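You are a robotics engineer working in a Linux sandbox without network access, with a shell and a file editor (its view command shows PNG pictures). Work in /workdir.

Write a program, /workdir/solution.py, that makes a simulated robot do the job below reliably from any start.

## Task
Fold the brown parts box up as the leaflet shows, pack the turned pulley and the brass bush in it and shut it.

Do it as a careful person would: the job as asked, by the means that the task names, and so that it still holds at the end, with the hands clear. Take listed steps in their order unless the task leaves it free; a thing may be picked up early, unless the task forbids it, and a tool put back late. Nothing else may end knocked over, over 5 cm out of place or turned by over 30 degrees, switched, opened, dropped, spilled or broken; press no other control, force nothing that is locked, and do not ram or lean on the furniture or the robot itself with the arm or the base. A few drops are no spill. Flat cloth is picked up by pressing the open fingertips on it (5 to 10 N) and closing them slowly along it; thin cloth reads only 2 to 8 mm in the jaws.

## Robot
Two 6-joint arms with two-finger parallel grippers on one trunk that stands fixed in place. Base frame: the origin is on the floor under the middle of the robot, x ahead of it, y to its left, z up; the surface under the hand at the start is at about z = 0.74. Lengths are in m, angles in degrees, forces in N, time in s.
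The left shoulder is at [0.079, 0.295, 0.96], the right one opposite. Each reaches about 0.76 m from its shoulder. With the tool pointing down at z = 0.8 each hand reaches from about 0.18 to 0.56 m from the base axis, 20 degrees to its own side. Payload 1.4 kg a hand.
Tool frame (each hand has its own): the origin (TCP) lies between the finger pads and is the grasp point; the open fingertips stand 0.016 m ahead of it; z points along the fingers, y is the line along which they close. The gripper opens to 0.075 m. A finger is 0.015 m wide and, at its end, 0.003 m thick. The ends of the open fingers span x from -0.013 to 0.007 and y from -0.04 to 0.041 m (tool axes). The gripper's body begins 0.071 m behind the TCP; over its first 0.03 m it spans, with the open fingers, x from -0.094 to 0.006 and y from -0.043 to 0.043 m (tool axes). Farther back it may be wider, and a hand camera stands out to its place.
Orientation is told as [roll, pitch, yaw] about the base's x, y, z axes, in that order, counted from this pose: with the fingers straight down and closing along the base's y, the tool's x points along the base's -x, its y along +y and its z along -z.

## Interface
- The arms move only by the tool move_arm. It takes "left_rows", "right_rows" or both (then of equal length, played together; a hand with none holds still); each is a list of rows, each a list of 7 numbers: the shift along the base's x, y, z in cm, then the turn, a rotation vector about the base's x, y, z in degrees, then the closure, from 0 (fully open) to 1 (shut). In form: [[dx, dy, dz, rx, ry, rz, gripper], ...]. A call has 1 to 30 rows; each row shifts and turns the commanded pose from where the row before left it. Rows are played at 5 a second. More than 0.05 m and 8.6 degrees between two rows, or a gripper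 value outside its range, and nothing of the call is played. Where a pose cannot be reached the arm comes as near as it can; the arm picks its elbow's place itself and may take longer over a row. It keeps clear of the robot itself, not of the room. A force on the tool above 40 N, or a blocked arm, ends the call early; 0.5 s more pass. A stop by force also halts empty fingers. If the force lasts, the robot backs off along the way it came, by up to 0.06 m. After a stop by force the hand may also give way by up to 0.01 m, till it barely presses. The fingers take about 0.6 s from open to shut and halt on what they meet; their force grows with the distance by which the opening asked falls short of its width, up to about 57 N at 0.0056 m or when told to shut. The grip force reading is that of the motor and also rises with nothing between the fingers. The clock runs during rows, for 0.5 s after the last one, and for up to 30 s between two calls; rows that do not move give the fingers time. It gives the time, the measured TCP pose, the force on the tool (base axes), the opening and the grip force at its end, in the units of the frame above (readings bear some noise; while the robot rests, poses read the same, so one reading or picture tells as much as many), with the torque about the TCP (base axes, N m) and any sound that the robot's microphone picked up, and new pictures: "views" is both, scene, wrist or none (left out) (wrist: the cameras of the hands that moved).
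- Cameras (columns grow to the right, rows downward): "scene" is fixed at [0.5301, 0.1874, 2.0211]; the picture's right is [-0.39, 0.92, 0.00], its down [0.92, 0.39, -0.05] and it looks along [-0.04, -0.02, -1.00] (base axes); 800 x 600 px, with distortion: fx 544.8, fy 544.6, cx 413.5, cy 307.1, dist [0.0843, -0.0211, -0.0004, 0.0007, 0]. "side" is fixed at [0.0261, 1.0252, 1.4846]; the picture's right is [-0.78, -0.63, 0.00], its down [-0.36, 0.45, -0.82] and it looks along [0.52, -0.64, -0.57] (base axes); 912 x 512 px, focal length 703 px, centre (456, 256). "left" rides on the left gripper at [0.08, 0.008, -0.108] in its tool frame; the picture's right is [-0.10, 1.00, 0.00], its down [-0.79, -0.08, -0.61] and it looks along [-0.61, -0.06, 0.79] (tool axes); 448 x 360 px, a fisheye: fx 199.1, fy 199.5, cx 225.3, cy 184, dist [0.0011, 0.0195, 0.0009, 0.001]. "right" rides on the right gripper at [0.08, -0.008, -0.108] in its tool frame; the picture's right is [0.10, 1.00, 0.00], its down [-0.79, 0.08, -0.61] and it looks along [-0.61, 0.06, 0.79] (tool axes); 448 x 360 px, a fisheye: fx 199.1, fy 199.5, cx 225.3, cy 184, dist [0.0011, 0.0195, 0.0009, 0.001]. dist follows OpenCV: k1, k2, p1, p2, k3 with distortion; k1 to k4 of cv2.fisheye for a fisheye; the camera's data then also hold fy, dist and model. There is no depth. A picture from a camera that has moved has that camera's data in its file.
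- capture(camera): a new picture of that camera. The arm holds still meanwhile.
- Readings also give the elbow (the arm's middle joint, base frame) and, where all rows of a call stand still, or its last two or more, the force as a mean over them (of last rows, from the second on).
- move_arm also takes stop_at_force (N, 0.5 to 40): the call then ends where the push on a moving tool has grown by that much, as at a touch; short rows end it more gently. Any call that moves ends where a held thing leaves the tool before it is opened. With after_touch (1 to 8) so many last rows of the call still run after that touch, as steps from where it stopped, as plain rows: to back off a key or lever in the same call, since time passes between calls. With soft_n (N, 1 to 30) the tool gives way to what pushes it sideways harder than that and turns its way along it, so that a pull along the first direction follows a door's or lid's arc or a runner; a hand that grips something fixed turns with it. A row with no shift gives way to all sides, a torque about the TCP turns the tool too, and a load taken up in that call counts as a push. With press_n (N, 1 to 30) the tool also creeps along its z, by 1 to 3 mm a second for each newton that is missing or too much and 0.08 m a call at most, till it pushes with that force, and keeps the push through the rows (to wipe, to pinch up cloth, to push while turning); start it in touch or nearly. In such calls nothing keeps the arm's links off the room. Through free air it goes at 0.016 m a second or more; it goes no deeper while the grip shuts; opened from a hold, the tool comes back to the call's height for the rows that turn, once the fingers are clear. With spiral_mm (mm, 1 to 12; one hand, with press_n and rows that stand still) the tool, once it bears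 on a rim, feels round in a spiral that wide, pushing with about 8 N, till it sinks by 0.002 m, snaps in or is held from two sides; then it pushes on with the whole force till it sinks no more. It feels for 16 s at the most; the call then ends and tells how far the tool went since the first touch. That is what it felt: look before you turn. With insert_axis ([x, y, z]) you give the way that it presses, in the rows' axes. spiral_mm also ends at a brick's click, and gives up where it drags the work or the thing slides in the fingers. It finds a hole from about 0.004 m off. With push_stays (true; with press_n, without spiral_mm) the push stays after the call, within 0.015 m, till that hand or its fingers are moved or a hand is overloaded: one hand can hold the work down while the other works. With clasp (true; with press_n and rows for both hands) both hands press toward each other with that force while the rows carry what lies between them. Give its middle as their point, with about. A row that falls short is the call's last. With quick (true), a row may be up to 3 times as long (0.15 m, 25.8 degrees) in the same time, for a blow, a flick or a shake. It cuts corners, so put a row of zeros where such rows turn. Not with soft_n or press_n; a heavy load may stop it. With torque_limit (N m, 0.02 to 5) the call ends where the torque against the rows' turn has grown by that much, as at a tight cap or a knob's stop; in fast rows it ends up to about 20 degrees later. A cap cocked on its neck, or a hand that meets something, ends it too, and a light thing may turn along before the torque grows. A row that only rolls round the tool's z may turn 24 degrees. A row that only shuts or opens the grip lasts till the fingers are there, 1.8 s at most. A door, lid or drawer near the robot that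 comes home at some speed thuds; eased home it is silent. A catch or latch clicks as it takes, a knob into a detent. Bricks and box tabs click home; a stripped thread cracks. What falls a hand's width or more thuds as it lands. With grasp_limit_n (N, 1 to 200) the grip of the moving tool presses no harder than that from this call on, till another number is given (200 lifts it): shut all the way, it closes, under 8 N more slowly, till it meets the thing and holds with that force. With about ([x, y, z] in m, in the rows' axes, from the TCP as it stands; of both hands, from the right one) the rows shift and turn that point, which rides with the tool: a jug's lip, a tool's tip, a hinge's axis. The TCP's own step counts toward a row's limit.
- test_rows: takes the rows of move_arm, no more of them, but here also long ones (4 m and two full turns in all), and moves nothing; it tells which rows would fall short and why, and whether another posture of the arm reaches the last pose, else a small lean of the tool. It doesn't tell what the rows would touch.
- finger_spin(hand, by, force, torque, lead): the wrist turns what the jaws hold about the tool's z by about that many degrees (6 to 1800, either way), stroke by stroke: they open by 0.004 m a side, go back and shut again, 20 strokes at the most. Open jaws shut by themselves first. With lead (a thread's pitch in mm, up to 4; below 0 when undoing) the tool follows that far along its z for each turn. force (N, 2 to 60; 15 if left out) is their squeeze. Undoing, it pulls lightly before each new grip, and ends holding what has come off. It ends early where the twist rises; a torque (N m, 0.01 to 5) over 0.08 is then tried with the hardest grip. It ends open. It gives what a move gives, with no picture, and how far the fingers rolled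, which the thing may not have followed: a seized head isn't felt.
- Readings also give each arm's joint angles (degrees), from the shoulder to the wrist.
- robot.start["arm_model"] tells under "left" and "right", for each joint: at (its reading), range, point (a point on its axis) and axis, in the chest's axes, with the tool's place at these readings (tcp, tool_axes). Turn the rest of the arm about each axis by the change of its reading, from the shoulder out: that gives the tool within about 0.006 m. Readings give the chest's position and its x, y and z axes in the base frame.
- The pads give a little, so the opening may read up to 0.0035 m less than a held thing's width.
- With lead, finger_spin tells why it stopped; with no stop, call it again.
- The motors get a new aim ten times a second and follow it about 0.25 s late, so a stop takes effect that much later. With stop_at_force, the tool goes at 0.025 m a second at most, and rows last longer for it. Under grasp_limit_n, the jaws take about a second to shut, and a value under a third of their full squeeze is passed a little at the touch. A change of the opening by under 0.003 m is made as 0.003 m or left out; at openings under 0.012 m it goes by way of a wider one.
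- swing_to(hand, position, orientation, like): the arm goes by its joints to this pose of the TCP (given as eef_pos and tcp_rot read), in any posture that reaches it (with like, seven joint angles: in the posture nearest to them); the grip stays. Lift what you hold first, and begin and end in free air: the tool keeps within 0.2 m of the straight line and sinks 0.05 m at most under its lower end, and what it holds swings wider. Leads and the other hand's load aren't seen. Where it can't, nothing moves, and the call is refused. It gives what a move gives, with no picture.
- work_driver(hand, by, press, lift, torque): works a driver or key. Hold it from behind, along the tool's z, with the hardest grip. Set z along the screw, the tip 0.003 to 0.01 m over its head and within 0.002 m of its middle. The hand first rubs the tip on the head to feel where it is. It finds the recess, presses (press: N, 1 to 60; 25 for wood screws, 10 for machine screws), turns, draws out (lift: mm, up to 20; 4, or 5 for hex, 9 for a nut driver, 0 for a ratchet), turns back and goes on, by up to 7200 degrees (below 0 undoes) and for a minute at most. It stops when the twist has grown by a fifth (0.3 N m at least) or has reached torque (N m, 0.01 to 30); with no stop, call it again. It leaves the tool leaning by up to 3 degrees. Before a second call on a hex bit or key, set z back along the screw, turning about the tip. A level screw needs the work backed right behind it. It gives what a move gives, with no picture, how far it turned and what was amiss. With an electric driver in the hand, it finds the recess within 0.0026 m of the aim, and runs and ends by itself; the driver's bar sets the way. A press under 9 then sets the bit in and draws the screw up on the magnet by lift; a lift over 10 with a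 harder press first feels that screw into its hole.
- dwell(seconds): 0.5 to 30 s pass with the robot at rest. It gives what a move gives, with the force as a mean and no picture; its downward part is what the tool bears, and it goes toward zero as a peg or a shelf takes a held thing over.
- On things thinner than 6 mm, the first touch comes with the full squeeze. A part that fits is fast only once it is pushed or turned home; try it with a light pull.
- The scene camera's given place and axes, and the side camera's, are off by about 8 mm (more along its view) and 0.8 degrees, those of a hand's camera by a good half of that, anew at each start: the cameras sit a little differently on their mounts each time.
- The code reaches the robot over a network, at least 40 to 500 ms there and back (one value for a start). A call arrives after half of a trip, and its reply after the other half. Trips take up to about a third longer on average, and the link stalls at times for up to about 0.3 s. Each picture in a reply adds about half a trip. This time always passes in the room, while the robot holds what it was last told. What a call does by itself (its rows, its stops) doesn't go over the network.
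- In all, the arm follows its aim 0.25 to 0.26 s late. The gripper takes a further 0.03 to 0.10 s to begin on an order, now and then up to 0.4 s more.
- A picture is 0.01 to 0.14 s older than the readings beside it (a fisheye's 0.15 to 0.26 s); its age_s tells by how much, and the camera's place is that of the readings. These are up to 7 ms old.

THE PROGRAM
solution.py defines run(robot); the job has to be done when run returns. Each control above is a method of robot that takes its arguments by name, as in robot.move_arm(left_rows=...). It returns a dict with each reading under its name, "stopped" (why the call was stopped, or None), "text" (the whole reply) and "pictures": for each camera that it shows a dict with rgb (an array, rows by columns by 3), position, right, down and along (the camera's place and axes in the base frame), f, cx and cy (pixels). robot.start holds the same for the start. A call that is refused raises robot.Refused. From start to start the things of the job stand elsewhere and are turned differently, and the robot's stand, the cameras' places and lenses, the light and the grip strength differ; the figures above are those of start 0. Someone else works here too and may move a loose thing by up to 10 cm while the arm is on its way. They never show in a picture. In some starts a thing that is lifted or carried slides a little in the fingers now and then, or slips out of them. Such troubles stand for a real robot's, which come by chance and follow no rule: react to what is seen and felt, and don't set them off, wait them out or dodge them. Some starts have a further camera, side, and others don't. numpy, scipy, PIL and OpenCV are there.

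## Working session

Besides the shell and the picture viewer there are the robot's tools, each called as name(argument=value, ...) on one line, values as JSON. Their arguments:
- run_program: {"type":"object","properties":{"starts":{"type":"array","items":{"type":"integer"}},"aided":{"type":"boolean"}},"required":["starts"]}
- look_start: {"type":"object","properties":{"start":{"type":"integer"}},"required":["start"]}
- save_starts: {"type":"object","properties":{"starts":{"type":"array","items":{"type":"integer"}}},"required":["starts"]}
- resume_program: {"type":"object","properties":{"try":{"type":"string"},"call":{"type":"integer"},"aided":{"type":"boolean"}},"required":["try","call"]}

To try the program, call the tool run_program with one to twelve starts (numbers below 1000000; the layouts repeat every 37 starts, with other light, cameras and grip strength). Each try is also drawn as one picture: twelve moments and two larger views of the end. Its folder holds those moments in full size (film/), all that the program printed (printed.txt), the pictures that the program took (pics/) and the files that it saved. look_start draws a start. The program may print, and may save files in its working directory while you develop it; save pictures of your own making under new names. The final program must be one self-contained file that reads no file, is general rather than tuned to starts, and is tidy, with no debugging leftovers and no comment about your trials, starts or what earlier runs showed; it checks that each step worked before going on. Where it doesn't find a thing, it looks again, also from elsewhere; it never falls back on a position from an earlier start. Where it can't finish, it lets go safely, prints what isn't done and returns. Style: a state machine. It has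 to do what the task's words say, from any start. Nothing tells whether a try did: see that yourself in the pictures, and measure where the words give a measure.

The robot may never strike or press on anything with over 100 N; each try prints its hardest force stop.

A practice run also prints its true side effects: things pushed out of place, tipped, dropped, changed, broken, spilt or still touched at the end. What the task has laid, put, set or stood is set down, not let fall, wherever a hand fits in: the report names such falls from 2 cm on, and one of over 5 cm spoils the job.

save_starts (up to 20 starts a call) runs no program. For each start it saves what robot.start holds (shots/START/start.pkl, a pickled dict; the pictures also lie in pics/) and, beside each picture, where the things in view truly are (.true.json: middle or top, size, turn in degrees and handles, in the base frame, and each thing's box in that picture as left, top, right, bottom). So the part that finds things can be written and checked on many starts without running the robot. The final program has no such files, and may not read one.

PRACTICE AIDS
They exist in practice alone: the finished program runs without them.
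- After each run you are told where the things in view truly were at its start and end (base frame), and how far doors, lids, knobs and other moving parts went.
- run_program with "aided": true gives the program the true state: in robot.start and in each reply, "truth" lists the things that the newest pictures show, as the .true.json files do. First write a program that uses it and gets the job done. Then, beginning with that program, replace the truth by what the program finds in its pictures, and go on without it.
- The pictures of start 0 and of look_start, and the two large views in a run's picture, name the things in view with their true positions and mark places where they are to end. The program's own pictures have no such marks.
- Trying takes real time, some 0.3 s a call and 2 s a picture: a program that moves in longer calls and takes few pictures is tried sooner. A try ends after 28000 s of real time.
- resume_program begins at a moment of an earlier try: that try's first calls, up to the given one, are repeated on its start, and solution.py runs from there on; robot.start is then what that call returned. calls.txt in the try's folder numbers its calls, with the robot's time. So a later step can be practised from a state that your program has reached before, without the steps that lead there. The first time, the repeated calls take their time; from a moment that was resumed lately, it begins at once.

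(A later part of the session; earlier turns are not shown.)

```bash
cd /workdir && cat w/fit.py w/cam.py w/geo.py w/dry.py w/oo; for n in 031 035 037 039 042; do echo "== $n"; cat runs/${n}_start10/solution.py; done
```

```text
import numpy as np,cv2
from scipy.ndimage import map_coordinates
from lib import *
HALF=[(0,-183.6),(33,-183.6),(35,-187),(66,-187),(68,-183.6),(86,-183.6),(89,-120),(93,-118.8),(137.7,-118.8),(147.7,-99.7),(147.7,-59),(149.7,-58),(149.7,58),(147.7,59),(147.7,99.2),(137.5,118.3),(94.7,118.3),None,(87,125.2),(97.4,128.1),(108.8,135.7),(121,151.3),(131.1,169.4),(136.8,183.5),(136.8,207),(87,226.2),(87,232.5),(82,232.5),(70.5,282.5),(0,282.5)]
CREASE=[((91.5,-55),(91.5,55)),((0,61.5),(88,61.5)),((0,-61.5),(28,-61.5)),((0,119.6),(84,119.6)),((0,232.5),(78,232.5)),((87,130),(87,225)),((97,58.3),(146,58.3)),((97,-58.3),(146,-58.3))]
SLIT=[((93.9,63),(93.9,116)),((93.9,-63),(93.9,-116)),((35,-55.4),(66,-55.4))]
def samples(step=5):
    out=[]
    segs=[(a,b,0) for a,b in zip(HALF,HALF[1:]) if a and b]+[(a,b,1) for a,b in CREASE]+[(a,b,2) for a,b in SLIT]
    for k,(a,b,kind) in enumerate(segs):
        a,b=np.array(a,float),np.array(b,float); L=np.linalg.norm(b-a)
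        if L<8: continue
        d=(b-a)/L; n=np.array([d[1],-d[0]]); m=max(1,int((L-4)/step))
        for t in (np.arange(m)+0.5)/m:
            p=a+d*(2+t*(L-4))
            for sx in (1,-1): out.append([p[0]*sx/1e3,p[1]/1e3,0.003,n[0]*sx,n[1],0,kind,k,t])
    return np.array(out),segs
S,SEGS=samples()
def measure(c,img,R,t,rng,S=S):
    P,N,kind=S[:,:3],S[:,3:6],S[:,6]
    uv=project(c,P,R,t); T=np.cross(N,[0,0,1]); tv=project(c,P+T*1e-3,R,t)-uv; tv/=np.linalg.norm(tv,axis=1)[:,None]+1e-9
    nv=np.stack([tv[:,1],-tv[:,0]],1); dn=((project(c,P+N*1e-3,R,t)-uv)*nv).sum(1); nv*=np.sign(dn)[:,None]
    o=np.arange(-rng-4,rng+4.01,0.5)
    q=uv[:,None,None]+o[None,:,None,None]*nv[:,None,None]+np.array([-1.5,0,1.5])[None,None,:,None]*tv[:,None,None]
    q=q.astype(np.float32).reshape(len(P),-1,2)
    prof=cv2.remap(img,q[...,0].copy(),q[...,1].copy(),cv2.INTER_LINEAR).reshape(len(P),len(o),3,3).mean(2)
    I=prof.sum(2)/3; ch=(prof[...,0]-prof[...,2])/(prof.sum(2)+10); rb=prof[...,0]-prof[...,2]
    c0=slice(8,len(o)-8); sh=lambda a,k:a[:,8+k:len(o)-8+k]
    inb=np.minimum(sh(ch,-4),sh(ch,-7))>0.11
    e=(sh(rb,-2)-sh(rb,2))/(sh(I,-5)+5)*inb*(sh(I,5)>0.45*sh(I,-5))
    both=(np.minimum(sh(ch,-8),sh(ch,8))>0.11)
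    w=np.clip(np.abs(dn)*3.5*2,3,8).astype(int)
    rid=np.zeros_like(e)
    for k in np.unique(w):
        m=w==k; rid[m]=((np.minimum(sh(I,-k),sh(I,k))-(sh(I,-1)+sh(I,0)+sh(I,1))/3)/(sh(I,k)+5))[m]
    sc=np.where(kind[:,None]==0,e/0.15,np.where(kind[:,None]==1,rid*both/0.03*(rid<0.2),rid*both/0.12))
    j=np.argmax(sc,1); i=np.arange(len(P)); best=sc[i,j]
    ok=(best>1)&(j>0)&(j<sc.shape[1]-1)&(uv[:,0]>5)&(uv[:,1]>5)&(uv[:,0]<img.shape[1]-5)&(uv[:,1]<img.shape[0]-5)&(np.abs(dn)>0.15)
    j=np.clip(j,1,sc.shape[1]-2); a,b=sc[i,j-1],sc[i,j+1]
    d=o[c0][j]+0.25*(a-b)/np.minimum(a+b-2*best,-1e-6)
    return ok,uv+nv*d[:,None],nv,np.abs(dn)
def fit(c,R,t,rngs=(24,24,16,12,8,5,3,3)):
    img=c['rgb'].astype(np.float32)
    for rng in rngs:
        ok,m,nv,dn=measure(c,img,R,t,rng,S if rng<10 else S[S[:,6]!=1]); P=(S if rng<10 else S[S[:,6]!=1])[ok,:3]; m=m[ok]; nv=nv[ok]
        for it in range(6):
            f=lambda x:((project(c,P,R@rv(x[3:]).T,t+x[:3])-m)*nv).sum(1)
            r=f(np.zeros(6)); J=np.stack([(f(np.eye(6)[k]*1e-5)-r)/1e-5 for k in range(6)],1)
            s=max(0.5,1.5*np.median(np.abs(r))); w=1/(1+(r/s)**2)
            H=J.T@(J*w[:,None])+np.diag([1e4]*3+[1e2]*3); x=-np.linalg.solve(H,J.T@(w*r)); R=R@rv(x[3:]).T; t=t+x[:3]
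    return R,t,dict(ok=ok,r=r,dn=dn[ok],m=m,cov=np.linalg.inv(H)*s*s)
def camR(c): u,_,v=np.linalg.svd(np.array([c['right'],c['down'],c['along']],float)); return u@v
def draw(c,R,t,info=None,z=2):
    im=cv2.resize(c['rgb'][...,::-1].copy(),None,fx=z,fy=z,interpolation=cv2.INTER_CUBIC)
    for p in project(c,S[:,:3],R,t): cv2.circle(im,tuple(((p+.5)*z).astype(int)),1,(0,0,255),-1)
    if info:
        for p in info['m']: cv2.circle(im,tuple(((p+.5)*z).astype(int)),1,(0,255,0),-1)
    return im
import numpy as np, cv2
def project(c,P,R=None,t=None):
    if R is None: R=np.array([c['right'],c['down'],c['along']],float); t=np.array(c['position'],float)
    q=(np.asarray(P,float)-t)@R.T
    x,y,z=q[...,0],q[...,1],q[...,2]
    d=c.get('dist'); m=c.get('model')
    if m=='fisheye':
        r=np.hypot(x,y)+1e-12; th=np.arctan2(r,z); t2=th*th
        td=th*(1+t2*(d[0]+t2*(d[1]+t2*(d[2]+t2*d[3]))))
        u,v=td*x/r,td*y/r
    else:
        z=np.maximum(z,1e-3);u,v=x/z,y/z
        if d is not None:
            r2=np.minimum(u*u+v*v,4); k=1+r2*(d[0]+r2*(d[1]+r2*d[4]))
            u,v=u*k+2*d[2]*u*v+d[3]*(r2+2*u*u),v*k+d[2]*(r2+2*v*v)+2*d[3]*u*v
    return np.stack([c['f']*u+c['cx'],c.get('fy',c['f'])*v+c['cy']],-1)
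import json,glob,numpy as np,collections
acc=collections.defaultdict(list)
def things(i):
    T={}
    for f in glob.glob(f'/workdir/shots/{i}/pics/*.true.json'):
        for t in json.load(open(f))['things']: T[t['name']]=t
    return T
def frame(T):
    b=T['brown parts box']; c=np.array(b['centre'][:2]); y=np.radians(b['yaw'])
    ns=[n for n in ('lid','inner wall','back wall','wall top','front wall','tuck flap') if 'brown parts box '+n in T]
    P=np.array([T['brown parts box '+n]['centre'][:2] for n in ns]+[c])
    u,s,v=np.linalg.svd(P-P.mean(0)); Y=v[0]
    if Y@np.array([-np.sin(y),np.cos(y)])<0: Y=-Y
    return c,np.array([[Y[1],-Y[0]],Y])
if __name__=='__main__':
  for i in range(37):
    T=things(i); c,R=frame(T)
    for n,t in T.items():
        if n.startswith('brown'):
            for k in ('centre','pivot','top'):
                if k in t: acc[n,k].append(np.r_[R@(np.array(t[k][:2])-c),t[k][2]])
            if 'handles' in t: acc[n,'h'].append(np.r_[R@(np.array(t['handles'][0][:2])-c),0])
            if 'axis' in t: acc[n,'ax'].append(np.r_[R@(np.array(t['axis'][:2])),0]/1000)
  for k,v in acc.items(): print(k[0][16:],k[1],len(v),np.round(np.mean(v,0)*1000,1))
  names=set()
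  for i in range(40): names|=set(things(i))
  print([n for n in names if not n.startswith('brown')])
  import pickle
  for i in range(37):
    s=pickle.load(open(f'/workdir/shots/{i}/start.pkl','rb')); T=things(i); l=T.get('leaflet')
    p=s['pictures']['scene']
    print(i,p['position'],round(p['f']),p['rgb'].shape[:2],l and (l['centre'][:2],l['yaw']), s['chest position'])
import sys,os,re
sys.path.insert(0,'/workdir/w'); os.chdir('/tmp')
import core,ops,numpy as np
class Dry:
    start={}
    def dwell(s,**k): return None
def play(s,paths,rest=0,views='none',ff=1,**k):
    for h,p in paths.items():
        for st in p: s.arm[h].row(*st)
        s.arm[h].q=s.arm[h].aim.copy(); s.arm[h].opening=.0752*(1-s.arm[h].grip)
    s.last=dict(time=0,text='',stopped=None); return s.last
ops._play=play; core.Rig.took=lambda s,r:None; core.Rig.cap=lambda s,c:None; core.Rig.save=lambda s,n:print('--',n); core.Rig.show=lambda *a:None; core.Rig.ang=lambda *a:None; ops.tru=lambda g:None
ns={}; exec(open('/workdir/solution.py').read(),ns); ns['run'](Dry())
#!/bin/bash
/workdir/w/o | sed -e "s/'//g" -e 's/box \[\(.*\), 0.74.\] /[\1] /' -e 's/ F \[.*\] op/ op/' -e 's/: /:/g' -e 's/  */ /g' -e 's/\(fw\|iw\|wt\|lfe\|rfe\|ls\|rs\):\(8[0-9]\|9[0-9]\),\? \?//g'
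== 031
import sys,os
sys.path.insert(0,'/workdir/w')
from ops import *
def run(robot):
    g=load('005_start10/cal',robot); g.off=g.box[:2]-g.tbox['centre'][:2]
    for h,sx,n in (('left',-1,'ls'),('right',1,'rs')):
        hold(g,other(h),(-sx*55,0),(-sx,0)); tru(g)
        poke(g,h,(sx*91.5,0),(sx,0),58.2,n); tru(g)
        foldover(g,h,(sx*91.5,0),(sx,0),58.2,n,10,150,jam=.5); tru(g)
        home(g,h); home(g,other(h))
    g.save('sides')
    for p,q in (((.46,-.23),(.44,-.37)),((.417,-.137),(.35,-.37))):
        pick(g,'right',p+g.off,tool(0)); put(g,'right',q,tool(0))
    carry(g,'right','rs',(127,0),(-1,0),{'rs':90},[(.385,0,D(-90))]); home(g,'right')
    for h,sx in (('right',1),('left',-1)):
        for sy in (-1,1):
            o=other(h); hold2(g,o,(-sx*70,-sy*100),head(g,o,0 if sx>0 else 180,20,0 if sx>0 else 180),18); tru(g)
            ear(g,h,sx,sy,now=A(g)['lr'[sx>0]+'fb'[sy>0]+'e'],top=148 if sy>0 else 140); tru(g); home(g,h); home(g,o)
    g.save('earsA')
    carry(g,'left','ls',(-127,0),(1,0),{'ls':91},[(.37,-.04,D(-50))]); home(g,'left')
    carry(g,'right','ls',(-127,0),(1,0),{'ls':91},[(.36,-.06,0)]); home(g,'right'); g.ang(); g.save('ears')
    front(g); g.save('curl')
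    R=head(g,'left',0,20,-90); g.go('left',[wp(g,(-25,15,3)),wp(g,(-25,15,8))]); home(g,'left'); hold2(g,'left',(-25,100),head(g,'left',0,15,-90),18); g.ang()
    roll(g); home(g,'right'); home(g,'left'); g.ang(); g.save('front'); g.cap('side')
== 035
import sys,os
sys.path.insert(0,'/workdir/w')
from ops import *
def run(robot):
    g=load('031_start10/sides',robot); h='right'; a=g.arm[h]
    for p,q in (((.46,-.23),(.46,-.37)),((.417,-.137),(.36,-.36))):
        p,q=np.array([*p,TABLE+.004]),np.array([*q,TABLE+.004]); p[:2]+=g.off; d=(q-p)/np.linalg.norm(q-p); R=rz(np.degrees(np.arctan2(d[1],d[0]))+180)@R0
        fly(g,h,p-d*.045+Z*.12,R,.6); g.go(h,[(p-d*.045,R,.6,.015),(q-d*.025,R,.6,.012),(q-d*.035+Z*.12,R,.6)])
    carry(g,'right','rs',(127,0),(-1,0),{'rs':90},[(.385,0,D(-90))]); home(g,'right')
    for h,sx in (('right',1),('left',-1)):
        for sy in (-1,1):
            o=other(h); hold2(g,o,(-sx*70,-sy*100),head(g,o,0 if sx>0 else 180,20,0 if sx>0 else 180),18); tru(g)
            ear(g,h,sx,sy,now=A(g)['lr'[sx>0]+'fb'[sy>0]+'e'],top=148 if sy>0 else 140); tru(g); home(g,h); home(g,o)
    g.save('earsA')
    carry(g,'left','ls',(-127,0),(1,0),{'ls':91},[(.37,-.04,D(-50))]); home(g,'left')
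    carry(g,'right','ls',(-127,0),(1,0),{'ls':91},[(.36,-.06,0)]); home(g,'right'); g.ang(); g.save('ears')
    h='right'; a=g.arm[h]; o='left'
    hold2(g,o,(-25,15),head(g,o,0,15,-90),18); tru(g)
    R=orient(g,h,(0,-1),15,g.W(0,-184,0)); g.go(h,turn_to(g,h,(0,-190,100),R,.5)); g.save('pre')
    o=np.array([0,-123,0.]); u=np.array([0,-1,0.]); L=60.6; a.point=pad(R,g,u,.5)
    for lean,N in ((15,9),(8,9),(15,13),(22,9)):
        R=orient(g,h,u,lean,g.W(*(o+u*L)))
        W=[wp(g,o+u*(L+10)+Z*12,R,.5,20),wp(g,o+u*(L+7),R,.5,5),wp(g,o+u*(L+7),R,.5,5,-5*Z),wp(g,o+u*L,R,.5,4,-5*Z-2*u),wp(g,o+u*L,R,.5,4,-5*Z-N*u)]
        g.go(h,W); g.show(h,'bite %d %d'%(lean,N))
        for t in (5,10,16,22,28,34,40,46,52):
            d=u*np.cos(D(t))+Z*np.sin(D(t)); nn=Z*np.cos(D(t))-u*np.sin(D(t)); g.go(h,[wp(g,o+d*L,R,.5,6,-N*d+nn*min(1.5,t/20))]); B=A(g); g.show(h,'%d: %.0f %.0f %.0f'%(t,B['fw'],B['wt'],B['iw']))
            if g.toB(a.tip()[0])[1]>-140: break
        g.go(h,[wp(g,o+d*L,R,.5,6,-4*d),wp(g,o+u*(L+3)+Z*20,R,.5,8,-1*u),wp(g,o+u*(L+12)+Z*3,R,.5,8)]); g.ang('poked')
        if A(g)['wt']>3: break
    g.save('poked')
== 037
import sys,os
sys.path.insert(0,'/workdir/w')
from ops import *
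def run(robot):
    g=load('035_start10/pre',robot); h='right'
    poke(g,h,(0,-123),(0,-1),60.6,'iw',top=85,grow=4); g.save('poked'); curl(g); g.save('curl')
    g.go('left',[wp(g,(-25,15,3)),wp(g,(-25,15,8))]); home(g,'left'); hold2(g,'left',(-25,100),head(g,'left',0,15,-90),18); g.ang()
    roll(g); home(g,'right'); home(g,'left'); g.ang(); g.save('front'); g.cap('side')
== 039
import sys,os
sys.path.insert(0,'/workdir/w')
from ops import *
def run(robot):
    g=load('037_start10/roll',robot); h='right'; a=g.arm[h]
    def at(z,w,lean=0,F=(0,0,0)): return wp(g,(10,-63.5+w/2,z),head(g,h,0,lean,90),1-w/75.2,4,F)
    g.go(h,[at(28,28,3),at(20,33,2),at(9,36,0)],rest=1); g.show(h); g.ang(); g.cap('right')
    for w in (30,26,22,18,14,8,0):
        g.go(h,[at(9,max(w,10))[:2]+(1-w/75.2,)],rest=3); g.show(h,str(w)); g.ang(); print('left',g.arm['left'].force,'grip',g.last['right_finger_force'])
    g.took(g.r.dwell(seconds=3)); g.show(h); g.ang(); g.save('pinch')
    g.go(h,[at(9,30)],rest=1); g.ang(); g.go(h,[at(90,30)]); g.ang()
== 042
import sys,os
sys.path.insert(0,'/workdir/w')
from ops import *
def ang(g,t=''): print(t,{k:round(v,1) for k,v in A(g).items() if k in('fw','wt','iw')},round(g.arm['right'].opening*1e3,1),g.last['right_finger_force'])
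def run(robot):
    g=load('040_start10/front',robot); h='right'; a=g.arm[h]; a.point=TIP
    R=head(g,h,0); g.go(h,turn_to(g,h,(10,-57,80),R,.6)); g.go(h,[wp(g,(10,-57,22),R,.6,10)],rest=1); g.show(h); ang(g)
    g.go(h,[wp(g,(10,-58,22),R,1)],rest=3,grasp_limit_n=10); g.show(h); ang(g,'light')
    for z,F in ((22,5),(20,10),(18,14),(16,18),(14,22)):
        g.go(h,[wp(g,(10,-58,z),R,1,5,(0,0,-F))],rest=2); g.show(h); ang(g,'down')
        if g.toB(a.tip()[0])[2]<11: break
    g.go(h,[wp(g,g.toB(a.tip()[0]),R,1)],rest=1); ang(g,'unload')
    g.go(h,[wp(g,g.toB(a.tip()[0]),R,.7)],rest=1,grasp_limit_n=200); ang(g,'open')
    up(g,h); g.ang(); g.save('seated')
```

```bash
cd /workdir && for n in 043 044 045 046 047 048 049 050 051 052 053 054 055 056 057 058; do echo "== $n"; cat runs/${n}_start10/solution.py 2>/dev/null; done; ls runs; ls runs/057_start10
```

```text
== 043
import sys,os
sys.path.insert(0,'/workdir/w')
from ops import *
def run(robot):
    g=load('042_start10/seated',robot); h='left'; o='right'; a=g.arm[h]; tru(g)
    hold2(g,o,(0,156),head(g,o,0,20,90),18); tru(g)
    R=orient(g,h,(0,1),9,g.W(0,282,0)); g.go(h,turn_to(g,h,(0,292,100),R,.5))
    poke(g,h,(0,232.5),(0,1),50,'lf',top=35)
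    foldover(g,h,(0,232.5),(0,1),50,'lf',10,165); g.save('flap')
== 044
import sys,os
sys.path.insert(0,'/workdir/w')
from ops import *
def run(robot):
    g=load('042_start10/seated',robot); h='left'; o='right'; a=g.arm[h]; tru(g)
    hold2(g,o,(0,152),head(g,o,0,36,90),18); tru(g)
    R=orient(g,h,(0,1),9,g.W(0,282,0)); g.go(h,turn_to(g,h,(0,292,100),R,.5))
    poke(g,h,(0,232.5),(0,1),50,'lf',top=28)
    foldover(g,h,(0,232.5),(0,1),50,'lf',10,175,lean=33); g.save('flap')
    up(g,o); hold2(g,o,(0,-15),head(g,o,0,18,90),15)
    if not robot.start: g.angles['lid flap']=100
    liftchain(g,h); g.save('lifted')
== 045
import sys,os
sys.path.insert(0,'/workdir/w')
from ops import *
def run(robot):
    g=load('044_start10/lifted',robot); h='left'; o='right'; a=g.arm[h]
    up(g,o); R=head(g,o,60,25,90); g.go(o,turn_to(g,o,(0,-59,75),R,1)+[wp(g,(0,-59,61),R,1,5),wp(g,(0,-59,61),R,1,5,(0,3,-12))],rest=1); g.show(o)
    up(g,h,130); R=orient(g,h,(0,1),30,g.W(0,100,0)); a.point=pad(R,g,(0,1),.5); g.go(h,turn_to(g,h,(0,255,110),R,.5)+[wp(g,(0,250,4),R,.5,15)])
    pushlid(g,h,[[(b,0,.7) for b in (0,10,20,30,40)],[(b,0,.7) for b in (50,60,70,80,88)],[(88,l,1) for l in (10,20,30,40,50)],[(88,58,1),(88,64,1)],[(89,70,1)],[(90,80,1.5)],[(90,88,2)],[(90,91,6)]])
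    g.took(g.r.dwell(seconds=10)); g.ang(); up(g,h,130); g.ang(); up(g,o,130); g.took(g.r.dwell(seconds=10)); g.ang()
== 046
import sys,os
sys.path.insert(0,'/workdir/w')
from ops import *
def run(robot):
    g=load('044_start10/lifted',robot); h='left'; o='right'; a=g.arm[h]
    up(g,o); R=head(g,o,0,38,90); g.go(o,turn_to(g,o,(0,-57,75),R,1)+[wp(g,(0,-57,61),R,1,5),wp(g,(0,-57,61),R,1,5,(0,2,-12))],rest=1); g.show(o)
    up(g,h,130); R=orient(g,h,(0,1),30,g.W(0,100,0)); a.point=pad(R,g,(0,1),.5); g.go(h,turn_to(g,h,(0,255,110),R,.5)+[wp(g,(0,250,4),R,.5,15)])
    pushlid(g,h,[[(b,0,.7) for b in (4,4,10,20,30,40)],[(b,0,.7) for b in (50,60,70,80,88)],[(88,l,1) for l in (10,20,30,40,50)],[(88,58,1),(88,64,1)],[(89,70,1)],[(90,80,1.5)],[(90,88,2)],[(90,91,6)]],s=95,lean=36)
    g.took(g.r.dwell(seconds=10)); g.ang(); up(g,o,70); g.go(o,[wp(g,(45,-130,130))]); up(g,h,130); g.ang(); g.took(g.r.dwell(seconds=10)); g.ang()
== 047
import sys,os
sys.path.insert(0,'/workdir/w')
from ops import *
def run(robot):
    g=load('042_start10/seated',robot); tru(g)
    carry(g,'right','rs',(130,0),(-1,0),dict(rs=90.5),[(.34,-.04,D(-45)),(.33,0,D(-90))]); g.ang()
    for sx,h in ((-1,'left'),(1,'right')):
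        o=other(h); n='lr'[sx>0]+'lw'
        for k in (h,o): home(g,k)
        hold2(g,o,(-sx*45,180),orient(g,o,(-sx,0),28,g.W(-sx*45,180,0),15),18); tru(g)
        R=orient(g,h,(sx,0),9,g.W(sx*137,195,0),15); g.go(h,turn_to(g,h,(sx*147,193,100),R,.5))
        poke(g,h,(sx*87,193),(sx,0),49.8,n,top=28,tilt=15)
        foldover(g,h,(sx*87,193),(sx,0),49.8,n,10,162,lean=28,tilt=15); up(g,o)
    g.save('wings')
== 048
import sys,os
sys.path.insert(0,'/workdir/w')
from ops import *
def run(robot):
    g=load('047_start10/wings',robot); tru(g)
    home(g,'left'); carry(g,'right','rs',(130,0),(-1,0),dict(rs=90.5),[(.285,0,D(-90))]); g.ang()
    for sx,h in ((-1,'left'),(1,'right')):
        o=other(h); n='lr'[sx>0]+'lw'
        for k in (h,o): home(g,k)
        hold2(g,o,(-sx*45,180),orient(g,o,(-sx,0),28,g.W(-sx*45,180,0),15),18); tru(g)
        R=orient(g,h,(sx,0),9,g.W(sx*137,195,0)); g.go(h,turn_to(g,h,(sx*147,191,100),R,.5))
        poke(g,h,(sx*87,191),(sx,0),49.8,n,top=28)
        fold2(g,h,(sx*87,191),(sx,0),49.8,n,9,162,lean=28,tilt=15); up(g,o)
    g.save('wings')
== 049
import sys,os
sys.path.insert(0,'/workdir/w')
from ops import *
def run(robot):
    g=load('048_start10/wings',robot); tru(g); h='left'; o='right'
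    home(g,'left'); home(g,'right'); carry(g,'right','rs',(130,0),(-1,0),dict(rs=90.5),[(.33,-.04,D(-45)),(.355,-.065,D(0))]); g.ang()
    home(g,o); hold2(g,o,(0,152),head(g,o,0,25,90),18); tru(g)
    R=orient(g,h,(0,1),9,g.W(0,282,0)); g.go(h,turn_to(g,h,(0,292,100),R,.5))
    poke(g,h,(0,232.5),(0,1),50,'lf',top=28)
    fold2(g,h,(0,232.5),(0,1),50,'lf',9,103,lean=25); g.save('flap')
    up(g,o); R=head(g,o,0,38,90); g.go(o,turn_to(g,o,(0,-57,75),R,1)+[wp(g,(0,-57,61),R,1,5),wp(g,(0,-57,61),R,1,5,(0,2,-12))],rest=1); g.show(o)
    if not robot.start: g.angles['lid flap']=60
    liftchain(g,h); g.save('lifted')
== 050
import sys,os
sys.path.insert(0,'/workdir/w')
from ops import *
def run(robot):
    g=load('049_start10/lifted',robot); h='left'; o='right'; a=g.arm[h]; tru(g); u=np.array([0,1.,0]); lean=33
    up(g,h,150); R=orient(g,h,u,lean,g.W(0,100,0)); a.point=pad(R,g,u,.5); g.go(h,turn_to(g,h,(0,270,140),R,.5)+[wp(g,(0,255,35),R,.5,15)])
    f=u*np.sin(D(lean))+Z*np.cos(D(lean))
    def at(b,l,F,s=75):
        ang=dict(bw=b,l=l); E=on('l',(0,232.5,0),ang); d=dirn('l',u,ang); P=E-(112.9-s)*(f if b+l<90-lean else d); P[2]=max(P[2],2)
        return wp(g,P,R,.5,14,dirn('l',Z,ang)*F-d*np.interp(b,[30,70],[2,0]))
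    for part in ([(b,0,.7) for b in (18,18,30,40,50,60,70,80,88)],[(88,l,1.5) for l in (10,20,30,40)],[(89,48,1.5),(89,55,1.5)]):
        g.go(h,[at(*x) for x in part],rest=1); g.show(h,str(part[-1])); g.ang()
    g.save('half')
    Ro=head(g,o,0,38,90)
    def fl(l,lf,F,gap=0): ang=dict(bw=89,l=l,lf=lf); return wp(g,on('lf',(0,232.5+32,-gap),ang),Ro,1,14,dirn('lf',Z,ang)*F)
    g.go(o,[wp(g,(0,-57,61),Ro,1),wp(g,(0,-110,85),Ro,1),wp(g,(0,-105,135),Ro,1),fl(55,55,0,12),fl(55,55,0)]); tru(g); g.ang()
    for part in ([(55,65,1),(55,75,2),(55,85,3)],[(55,95,3.5),(55,105,4),(55,114,4)],[(59,114,4),(63,113,4)],[(67,111,4),(71,107,4)]):
        g.move(**{o:[fl(*x) for x in part],h:[at(89,x[0],1.5) for x in part]},rest=1); g.show(o,str(part[-1])); g.ang()
    g.move(**{o:[fl(71,100,1),fl(71,95,0,15),wp(g,(0,-150,120),Ro,1)],h:[at(89,71,1.5)]}); g.ang('out')
    g.go(h,[at(90,80,3),at(90,90,5),at(90,90,9)],rest=2); g.show(h); g.ang()
    g.took(g.r.dwell(seconds=8)); g.ang(); up(g,h,130); g.ang(); g.took(g.r.dwell(seconds=20)); g.ang(); g.save('shut')
    g.go(h,[wp(g,(-60,40,170),head(g,h,0,0),0)],rest=3); g.cap('left')
== 051
import sys,os
sys.path.insert(0,'/workdir/w')
from ops import *
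def run(robot):
    g=load('049_start10/lifted',robot); h='left'; o='right'; a=g.arm[h]; tru(g); u=np.array([0,1.,0]); lean=38
    up(g,h,150); R=orient(g,h,u,lean,g.W(0,100,0)); a.point=TIP; g.go(h,turn_to(g,h,(0,270,140),R,1)+[wp(g,(0,245,42),R,1,15)])
    f=u*np.sin(D(lean))+Z*np.cos(D(lean))
    def at(b,l,F,s=92):
        ang=dict(bw=b,l=l); E=on('l',(0,232.5,0),ang); d=dirn('l',u,ang); P=E-(112.9-s)*(f if b+l<90-lean else d); P[2]=max(P[2],2)
        return wp(g,P-dirn('l',Z,ang)*2,R,1,14,dirn('l',Z,ang)*F-d*np.interp(b,[30,70],[2,0]))
    for part in ([(b,0,.7) for b in (18,18,30,40,50,60,70,80,88)],[(88,l,1.5) for l in (10,20,30,40)],[(89,48,1.5),(89,55,1.5)]):
        g.go(h,[at(*x) for x in part],rest=1); g.show(h,str(part[-1])); g.ang()
    g.save('half')
    Ro=head(g,o,0,38,90)
    def fl(l,lf,F,gap=0): ang=dict(bw=89,l=l,lf=lf); return wp(g,on('lf',(0,232.5+32,-gap),ang),Ro,1,14,dirn('lf',Z,ang)*F)
    g.go(o,[wp(g,(0,-57,61),Ro,1),wp(g,(0,-110,85),Ro,1),wp(g,(0,-105,135),Ro,1),fl(55,55,0,12),fl(55,55,0)]); tru(g); g.ang()
    for part in ([(55,65,1),(55,75,2),(55,85,3)],[(55,95,3.5),(55,105,4),(55,114,4)],[(59,114,4),(63,113,4)],[(67,111,4),(71,107,4)]):
        g.move(**{o:[fl(*x) for x in part],h:[at(89,x[0],1.5) for x in part]},rest=1); g.show(o,str(part[-1])); g.ang()
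    g.move(**{o:[fl(71,100,1),fl(71,95,0,15),wp(g,(0,-150,120),Ro,1)],h:[at(89,71,1.5)]}); g.ang('out')
    g.go(h,[at(90,80,3),at(90,90,5),at(90,90,9)],rest=2); g.show(h); g.ang()
    g.took(g.r.dwell(seconds=8)); g.ang(); up(g,h,130); g.ang(); g.took(g.r.dwell(seconds=20)); g.ang(); g.save('shut')
    g.go(h,[wp(g,(-60,40,170),head(g,h,0,0),0)],rest=3); g.cap('left')
== 052
import sys,os
sys.path.insert(0,'/workdir/w')
from ops import *
def run(robot):
    g=load('051_start10/half',robot); h='left'; o='right'; a=g.arm[h]; u=np.array([0,1.,0]); lean=38
    R=orient(g,h,u,lean,g.W(0,100,0)); Ro=head(g,o,0,38,90)
    def at(b,l,F,s=92):
        ang=dict(bw=b,l=l); d=dirn('l',u,ang); return wp(g,on('l',(0,119.6+s,-2),ang),R,1,14,dirn('l',Z,ang)*F)
    g.go(o,[wp(g,(0,-57,61),Ro,1),wp(g,(0,-62,66),Ro,1),wp(g,(0,-160,70),Ro,1)]); tru(g)
    g.go(h,[at(90,l,1.5) for l in (60,70,80)],rest=1); g.ang(); g.took(g.r.dwell(seconds=8))
    g.go(h,[at(90,l,0) for l in (70,60,50)]+[wp(g,(0,90,160),R,1)]); g.ang('ready'); tru(g); g.save('ready')
    R=head(g,h,0,15,-90); g.go(h,[wp(g,(0,110,70),R,1),wp(g,(0,90,6),R,1,20),wp(g,(0,67,4),R,1,8),wp(g,(0,67,0),R,1,5),wp(g,(0,67,0),R,1,5,(0,0,-15))],rest=1); g.show(h); g.ang()
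    B=A(g); l0=B['l']+B['bw']-89; f0=B['lf']
    def fl(l,lf,F,gap=0): ang=dict(bw=89,l=l,lf=lf); return wp(g,on('lf',(0,232.5+32,-1.5-gap),ang),Ro,1,14,dirn('lf',Z,ang)*F)
    g.go(o,[wp(g,(0,-130,160),Ro,1),fl(l0,f0,0,20),fl(l0,f0,0)]); g.ang()
    for part in ([(55,65,1),(55,75,2),(55,85,3)],[(55,95,3.5),(55,105,4),(55,114,4)],[(59,114,4),(63,113,4)],[(67,111,4),(72,107,4)]):
        g.go(o,[fl(*x) for x in part],rest=1); g.show(o,str(part[-1])); g.ang()
    g.go(o,[fl(72,100,1),fl(71,92,0,8),wp(g,(0,-80,115),Ro,1)]); g.ang('out'); g.save('tucked')
    g.go(h,[wp(g,(0,67,2),R,1),wp(g,(0,130,60),R,1)])
    def top(l,F,gap=0): return wp(g,on('l',(0,119.6+95,-1.5-gap),dict(bw=90,l=l)),Ro,1,8,(0,0,-F))
    g.go(o,[top(70,0,20),top(72,0),top(80,2),top(90,4),top(90,9)],rest=2); g.show(o); g.ang()
    g.took(g.r.dwell(seconds=8)); g.ang(); up(g,o,130); g.ang(); g.took(g.r.dwell(seconds=20)); g.ang(); g.save('shut')
    g.go(h,[wp(g,(-30,60,170),head(g,h,0,0),0)],rest=3); g.cap('left')
== 053
import sys,os
sys.path.insert(0,'/workdir/w')
from ops import *
def run(robot):
    g=load('051_start10/half',robot); h='left'; o='right'; a=g.arm[h]; u=np.array([0,1.,0]); lean=38
    R=orient(g,h,u,lean,g.W(0,100,0)); Ro=head(g,o,0,38,90)
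    def at(b,l,F,s=92):
        ang=dict(bw=b,l=l); d=dirn('l',u,ang); return wp(g,on('l',(0,119.6+s,-2),ang),R,1,14,dirn('l',Z,ang)*F)
    g.go(o,[wp(g,(0,-57,61),Ro,1),wp(g,(0,-62,66),Ro,1),wp(g,(0,-160,70),Ro,1)]); tru(g)
    g.go(h,[at(90,l,1.5) for l in (58,60)],rest=1); g.ang(); tru(g)
    def fl(l,lf,F,gap=0): ang=dict(bw=89,l=l,lf=lf); return wp(g,on('lf',(0,232.5+32,-1.5-gap),ang),Ro,1,14,dirn('lf',Z,ang)*F)
    g.go(o,[wp(g,(0,-130,140),Ro,1),fl(55,55,0,20),fl(55,55,0),fl(55,68,1)],rest=1); g.show(o); g.ang()
    p=g.toB(a.tip(a.aim)[0]); g.go(h,[wp(g,p+(0,15,25),R,1)]); g.ang('left off')
    R=head(g,h,0,17,-90); g.go(h,[wp(g,(0,100,125),R,1),wp(g,(0,85,6),R,1,20),wp(g,(0,66,3),R,1,8),wp(g,(0,66,0),R,1,5),wp(g,(0,66,0),R,1,5,(0,0,-15))],rest=1); g.show(h); g.ang(); g.save('stop')
    for part in ([(55,75,2),(55,85,3)],[(55,95,3.5),(55,105,4),(55,114,4)],[(59,114,4),(63,113,4)],[(67,111,4),(72,107,4)]):
        g.go(o,[fl(*x) for x in part],rest=1); g.show(o,str(part[-1])); g.ang()
    g.go(o,[fl(72,100,1),fl(71,92,0,8),wp(g,(0,-80,115),Ro,1)]); g.ang('out'); g.save('tucked')
    g.go(h,[wp(g,(0,67,2),R,1),wp(g,(0,130,60),R,1)])
    def top(l,F,gap=0): return wp(g,on('l',(0,119.6+95,-1.5-gap),dict(bw=90,l=l)),Ro,1,8,(0,0,-F))
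    g.go(o,[top(70,0,20),top(72,0),top(80,2),top(90,4),top(90,9)],rest=2); g.show(o); g.ang()
    g.took(g.r.dwell(seconds=8)); g.ang(); up(g,o,130); g.ang(); g.took(g.r.dwell(seconds=20)); g.ang(); g.save('shut')
    g.go(h,[wp(g,(-30,60,170),head(g,h,0,0),0)],rest=3); g.cap('left')
== 054
import sys,os
sys.path.insert(0,'/workdir/w')
from ops import *
def run(robot):
    g=load('051_start10/half',robot); h='left'; o='right'; a=g.arm[h]; u=np.array([0,1.,0]); lean=38
    R=orient(g,h,u,lean,g.W(0,100,0)); Ro=head(g,o,0,38,90)
    def at(b,l,F,s=92):
        ang=dict(bw=b,l=l); d=dirn('l',u,ang); return wp(g,on('l',(0,119.6+s,-2),ang),R,1,14,dirn('l',Z,ang)*F)
    g.go(o,[wp(g,(0,-57,61),Ro,1),wp(g,(0,-62,66),Ro,1),wp(g,(0,-160,70),Ro,1)]); tru(g)
    g.go(h,[at(90,l,1.5) for l in (58,60)],rest=1); g.ang(); tru(g)
    def jaws(Pf,lean,w,F=(0,0,0)): return wp(g,Pf+np.array([0,np.cos(D(lean)),np.sin(D(lean))])*w/2,head(g,o,0,lean,90),1-w/75.2,14,F)
    def front(l,lf,gap=0): return on('lf',(0,232.5+32,-gap),dict(bw=89,l=l,lf=lf))
    def rear(l,s=35): return on('l',(0,232.5-s,0),dict(bw=89,l=l))
    def both(l,lf,F):
        Pf,Pr=front(l,lf),rear(l); c=Pr-Pf; return jaws(Pf,np.degrees(np.arctan2(c[2],c[1])),np.linalg.norm(c),F)
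    g.go(o,[jaws(np.array([0,-140,130]),38,58),jaws(front(55,55,20),38,58),jaws(front(55,55),38,58),jaws(front(55,68),38,58,(0,.3,-1))],rest=1); g.show(o); g.ang()
    p=g.toB(a.tip(a.aim)[0]); g.go(h,[wp(g,p+(0,15,15),R,1),wp(g,(0,100,125),R,1)]); g.ang('left off')
    R=head(g,h,0,20,-90); g.go(h,[wp(g,(0,100,70),R,1),wp(g,(0,85,6),R,1,20),wp(g,(0,62,3),R,1,8),wp(g,(0,62,0),R,1,5),wp(g,(0,62,0),R,1,5,(0,0,-15))],rest=1); g.show(h); g.ang(); g.save('stop')
    for part in ([(55,70,1),(55,78,1),(55,86,1.5)],[(55,95,2),(55,105,2),(55,116,2.5)],[(59,116,2.5),(63,116,2.5)],[(66,114,2.5),(69,111,2.5)]):
        g.go(o,[both(l,lf,(0,F,-1.5)) for l,lf,F in part],rest=1); g.show(o,str(part[-1])); g.ang()
    def press(l,lean,w,F): return jaws(rear(l)-np.array([0,np.cos(D(lean)),np.sin(D(lean))])*w,lean,w,(0,0,-F))
    g.go(o,[press(69,20,45,2),press(70,12,55,2),press(72,8,62,2)],rest=1); g.show(o); g.ang('open'); g.save('tucked')
    g.go(o,[press(78,8,62,3),press(84,8,62,4),press(90,8,62,5),press(90,8,62,10)],rest=2); g.show(o); g.ang()
    g.go(h,[wp(g,(0,62,2),R,1),wp(g,(0,130,60),R,1)])
    g.took(g.r.dwell(seconds=8)); g.ang(); up(g,o,150); g.ang(); g.took(g.r.dwell(seconds=20)); g.ang(); g.save('shut')
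    g.go(o,[wp(g,(30,-60,200),head(g,o,0,0),0)],rest=3); g.cap('right')
== 055
import sys,os
sys.path.insert(0,'/workdir/w')
from ops import *
def run(robot):
    g=load('054_start10/stop',robot); h='left'; o='right'; a=g.arm[o]; w=58; gr=1-w/75.2; r=32
    a.point=pad(head(g,o,0,38,90),g,(0,-1),gr); a.point[0]=TIP[0]; g.show(o,'start'); fix=np.zeros(3); back=np.array([0,2.,0])
    def front(l,lf): return on('lf',(0,232.5+r,0),dict(bw=89,l=l,lf=lf))+back
    def force(l,lf):
        T=np.interp(lf,[55,70,95,120],[0,60,110,135]); Fn=T/r; Ft=(70-Fn*(r+113*np.cos(D(lf))))/(113*np.sin(D(lf))); ang=dict(bw=89,l=l,lf=lf)
        return dirn('lf',Z,ang)*Fn+dirn('lf',(0,1,0),ang)*Ft
    def at(l,lf,lean): return wp(g,front(l,lf)+fix,head(g,o,0,lean,90),gr,8,force(l,lf))
    for part in ([(54,70,36),(53,80,32),(52,90,28),(52,100,25)],[(53,110,24),(55,120,24)],[(59,119,24),(63,117,24)],[(66,115,24),(69,112,24)]):
        g.go(o,[at(*x) for x in part],rest=1); e=front(*part[-1][:2])-g.toB(a.tip()[0]); fix+=np.clip(e*[0,.6,.6],-4,4); print(part[-1],'e',e,'fix',fix); g.ang()
    g.save('in'); a.point=TIP
    def rear(l,s=35): return on('l',(0,232.5-s,0),dict(bw=89,l=l))+back
    def jaws(Pf,lean,w,F=(0,0,0)): return wp(g,Pf+np.array([0,np.cos(D(lean)),np.sin(D(lean))])*w/2,head(g,o,0,lean,90),1-w/75.2,14,F)
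    def press(l,lean,w,F): return jaws(rear(l)-np.array([0,np.cos(D(lean)),np.sin(D(lean))])*w,lean,w,(0,0,-F))
    Pf,Pr=front(69,108),rear(69); c=Pr-Pf; g.go(o,[jaws(Pf,np.degrees(np.arctan2(c[2],c[1])),np.linalg.norm(c),(0,2,-1))],rest=1); g.show(o); g.ang('both')
    g.go(o,[press(69,20,45,2),press(70,12,55,2),press(72,8,62,2)],rest=1); g.show(o); g.ang('open'); g.save('tucked')
    g.go(o,[press(78,8,62,3),press(84,4,62,4),press(90,0,62,5),press(90,0,62,10)],rest=2); g.show(o); g.ang()
    R=head(g,h,0,20,-90); g.go(h,[wp(g,(0,66,2),R,1),wp(g,(0,130,60),R,1)])
    g.took(g.r.dwell(seconds=8)); g.ang(); up(g,o,150); g.ang(); g.took(g.r.dwell(seconds=20)); g.ang(); g.save('shut')
    g.go(o,[wp(g,(30,-60,200),head(g,o,0,0),0)],rest=3); g.cap('right')
== 056
import sys,os
sys.path.insert(0,'/workdir/w')
from ops import *
def run(robot):
    g=load('054_start10/stop',robot); h='left'; o='right'; a=g.arm[o]; r=30; fix=np.zeros(3); back=np.array([0,2.,0]); a.point=TIP
    def front(l,lf): return on('lf',(0,232.5+r,0),dict(bw=89,l=l,lf=lf))+back
    def rear(l,s=35): return on('l',(0,232.5-s,0),dict(bw=89,l=l))+back
    def force(l,lf,two):
        T=np.interp(lf,[55,70,95,120],[0,55,95,105]); Fn=T/r; M=70-Fn*(r+113*np.cos(D(lf))); ang=dict(bw=89,l=l,lf=lf)
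        return dirn('lf',Z,ang)*Fn+(dirn('l',Z,ang)*M/78 if two else dirn('lf',(0,1,0),ang)*M/(113*np.sin(D(lf))))
    def jaws(Pf,lean,w,F=(0,0,0)): return wp(g,fix+Pf+np.array([0,np.cos(D(lean)),np.sin(D(lean))])*w/2,head(g,o,0,lean,90),1-w/75.2,8,F)
    def one(l,lf,lean,w): return jaws(front(l,lf),lean,w,force(l,lf,0))
    def both(l,lf):
        Pf=front(l,lf); c=rear(l)-Pf; return jaws(Pf,np.degrees(np.arctan2(c[2],c[1])),np.linalg.norm(c),force(l,lf,1))
    for part in ([one(54,70,36,58),one(53,80,32,54),one(52,90,28,50),one(52,100,25,46),one(53,110,24,42)],[both(55,116)],[both(59,116),both(63,116)],[both(66,115),both(70,112)]):
        g.go(o,part,rest=1); e=g.toB(part[-1][0])-fix-g.toB(a.tip()[0]); fix+=np.clip(e*[0,.5,.5],-3,3); print('e',e,'fix',fix,a.opening); g.ang()
    g.save('in'); fix*=0
    def press(l,lean,w,F): return jaws(rear(l)-np.array([0,np.cos(D(lean)),np.sin(D(lean))])*w,lean,w,(0,0,-F))
    g.go(o,[press(70,20,45,2),press(71,12,55,2),press(72,8,62,2)],rest=1); g.show(o); g.ang('open'); g.save('tucked')
    g.go(o,[press(78,8,62,3),press(84,4,62,4),press(90,0,62,5),press(90,0,62,10)],rest=2); g.show(o); g.ang()
    R=head(g,h,0,20,-90); g.go(h,[wp(g,(0,66,2),R,1),wp(g,(0,130,60),R,1)])
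    g.took(g.r.dwell(seconds=8)); g.ang(); up(g,o,150); g.ang(); g.took(g.r.dwell(seconds=20)); g.ang(); g.save('shut')
    g.go(o,[wp(g,(30,-60,200),head(g,o,0,0),0)],rest=3); g.cap('right')
== 057
import sys,os
sys.path.insert(0,'/workdir/w')
from ops import *
def run(robot):
    g=load('056_start10/in',robot); h='left'; o='right'; a=g.arm[o]; r=30; fix=np.array([0,-2.2,-1.9]); back=np.array([0,2.,0]); a.point=TIP
    def front(l,lf): return on('lf',(0,232.5+r,0),dict(bw=89,l=l,lf=lf))+back
    def rear(l,s=35): return on('l',(0,232.5-s,0),dict(bw=89,l=l))+back
    def force(l,lf,two):
        T=np.interp(lf,[55,70,95,120],[0,55,95,105]); Fn=T/r; M=70-Fn*(r+113*np.cos(D(lf))); ang=dict(bw=89,l=l,lf=lf)
        return dirn('lf',Z,ang)*Fn+(dirn('l',Z,ang)*M/78 if two else dirn('lf',(0,1,0),ang)*M/(113*np.sin(D(lf))))
    def jaws(Pf,lean,w,F=(0,0,0)): return wp(g,fix+Pf+np.array([0,np.cos(D(lean)),np.sin(D(lean))])*w/2,head(g,o,0,lean,90),1-w/75.2,8,F)
    def both(l,lf):
        Pf=front(l,lf); c=rear(l)-Pf; return jaws(Pf,np.degrees(np.arctan2(c[2],c[1])),np.linalg.norm(c),force(l,lf,1))
    def press(l,lean,w,F): return jaws(rear(l)-np.array([0,np.cos(D(lean)),np.sin(D(lean))])*w,lean,w,F)
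    g.cap('right'); g.ang()
    for x in (both(72,108),press(73,28,41,(0,2,-2)),press(75,22,43,(0,1,-3)),press(77,16,46,(0,0,-3)),press(79,10,52,(0,0,-3))):
        g.go(o,[x],rest=1); g.show(o); g.ang()
    g.cap('right'); g.save('tucked')
    g.go(o,[press(84,4,52,(0,0,-4)),press(90,0,52,(0,0,-5)),press(90,0,52,(0,0,-10))],rest=2); g.show(o); g.ang()
    R=head(g,h,0,20,-90); g.go(h,[wp(g,(0,66,2),R,1),wp(g,(0,130,60),R,1)])
    g.took(g.r.dwell(seconds=8)); g.ang(); up(g,o,150); g.ang(); g.took(g.r.dwell(seconds=20)); g.ang(); g.save('shut')
    g.go(o,[wp(g,(30,-60,200),head(g,o,0,0),0)],rest=3); g.cap('right')
== 058
import sys,os
sys.path.insert(0,'/workdir/w')
from ops import *
def run(robot):
    g=load('005_start10/cal',robot); g.off=g.box[:2]-g.tbox['centre'][:2]; h='left'; a=g.arm[h]; home(g,'right'); home(g,h)
    for F,grip,d in ((3,0,(0,.06,25)),(6,0,(.04,0,-40)),(10,0,(-.03,-.05,40)),(1.5,0,(0,.03,-25))):
        R=tool(0); P=np.array([0,30,3.]); Rb=g.B().T@R
        g.go(h,[wp(g,P+(0,0,60),R,grip),wp(g,P+(0,0,10),R,grip,15),wp(g,P,R,grip,5),wp(g,P,R,grip,5,(0,0,-F))],rest=1); g.show(h); b0=g.box.copy(); W=[]
        for t in np.linspace(0,1,12): g.box=b0+np.array([d[0],d[1],D(d[2])])*t; W.append(wp(g,P,g.B()@Rb,grip,None,(0,0,-F)))
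        g.go(h,W,rest=2); g.show(h); up(g,h,60); print('F',F,'wanted',g.box*[1,1,57.3]*[1e3,1e3,1]); g.ang(); tru(g)
003_start0
004_start10
005_start10
006_start0
007_start10
008_start10
009_start10
010_start10
011_start10
012_start10
013_start10
014_start10
015_start10
016_start10
017_start10
018_start10
019_start10
020_start10
021_start10
022_start10
023_start10
024_start10
025_start10
026_start10
027_start10
028_start10
029_start10
030_start10
031_start10
032_start10
033_start10
034_start10
035_start10
036_start10
037_start10
038_start10
039_start10
040_start10
041_start10
042_start10
043_start10
044_start10
045_start10
046_start10
047_start10
048_start10
049_start10
050_start10
051_start10
052_start10
053_start10
054_start10
055_start10
056_start10
057_start10
058_start10
059_start10
060_start10
calls.txt
film
film.png
out.txt
pics
printed.txt
shut.pkl
solution.py
tucked.pkl
```

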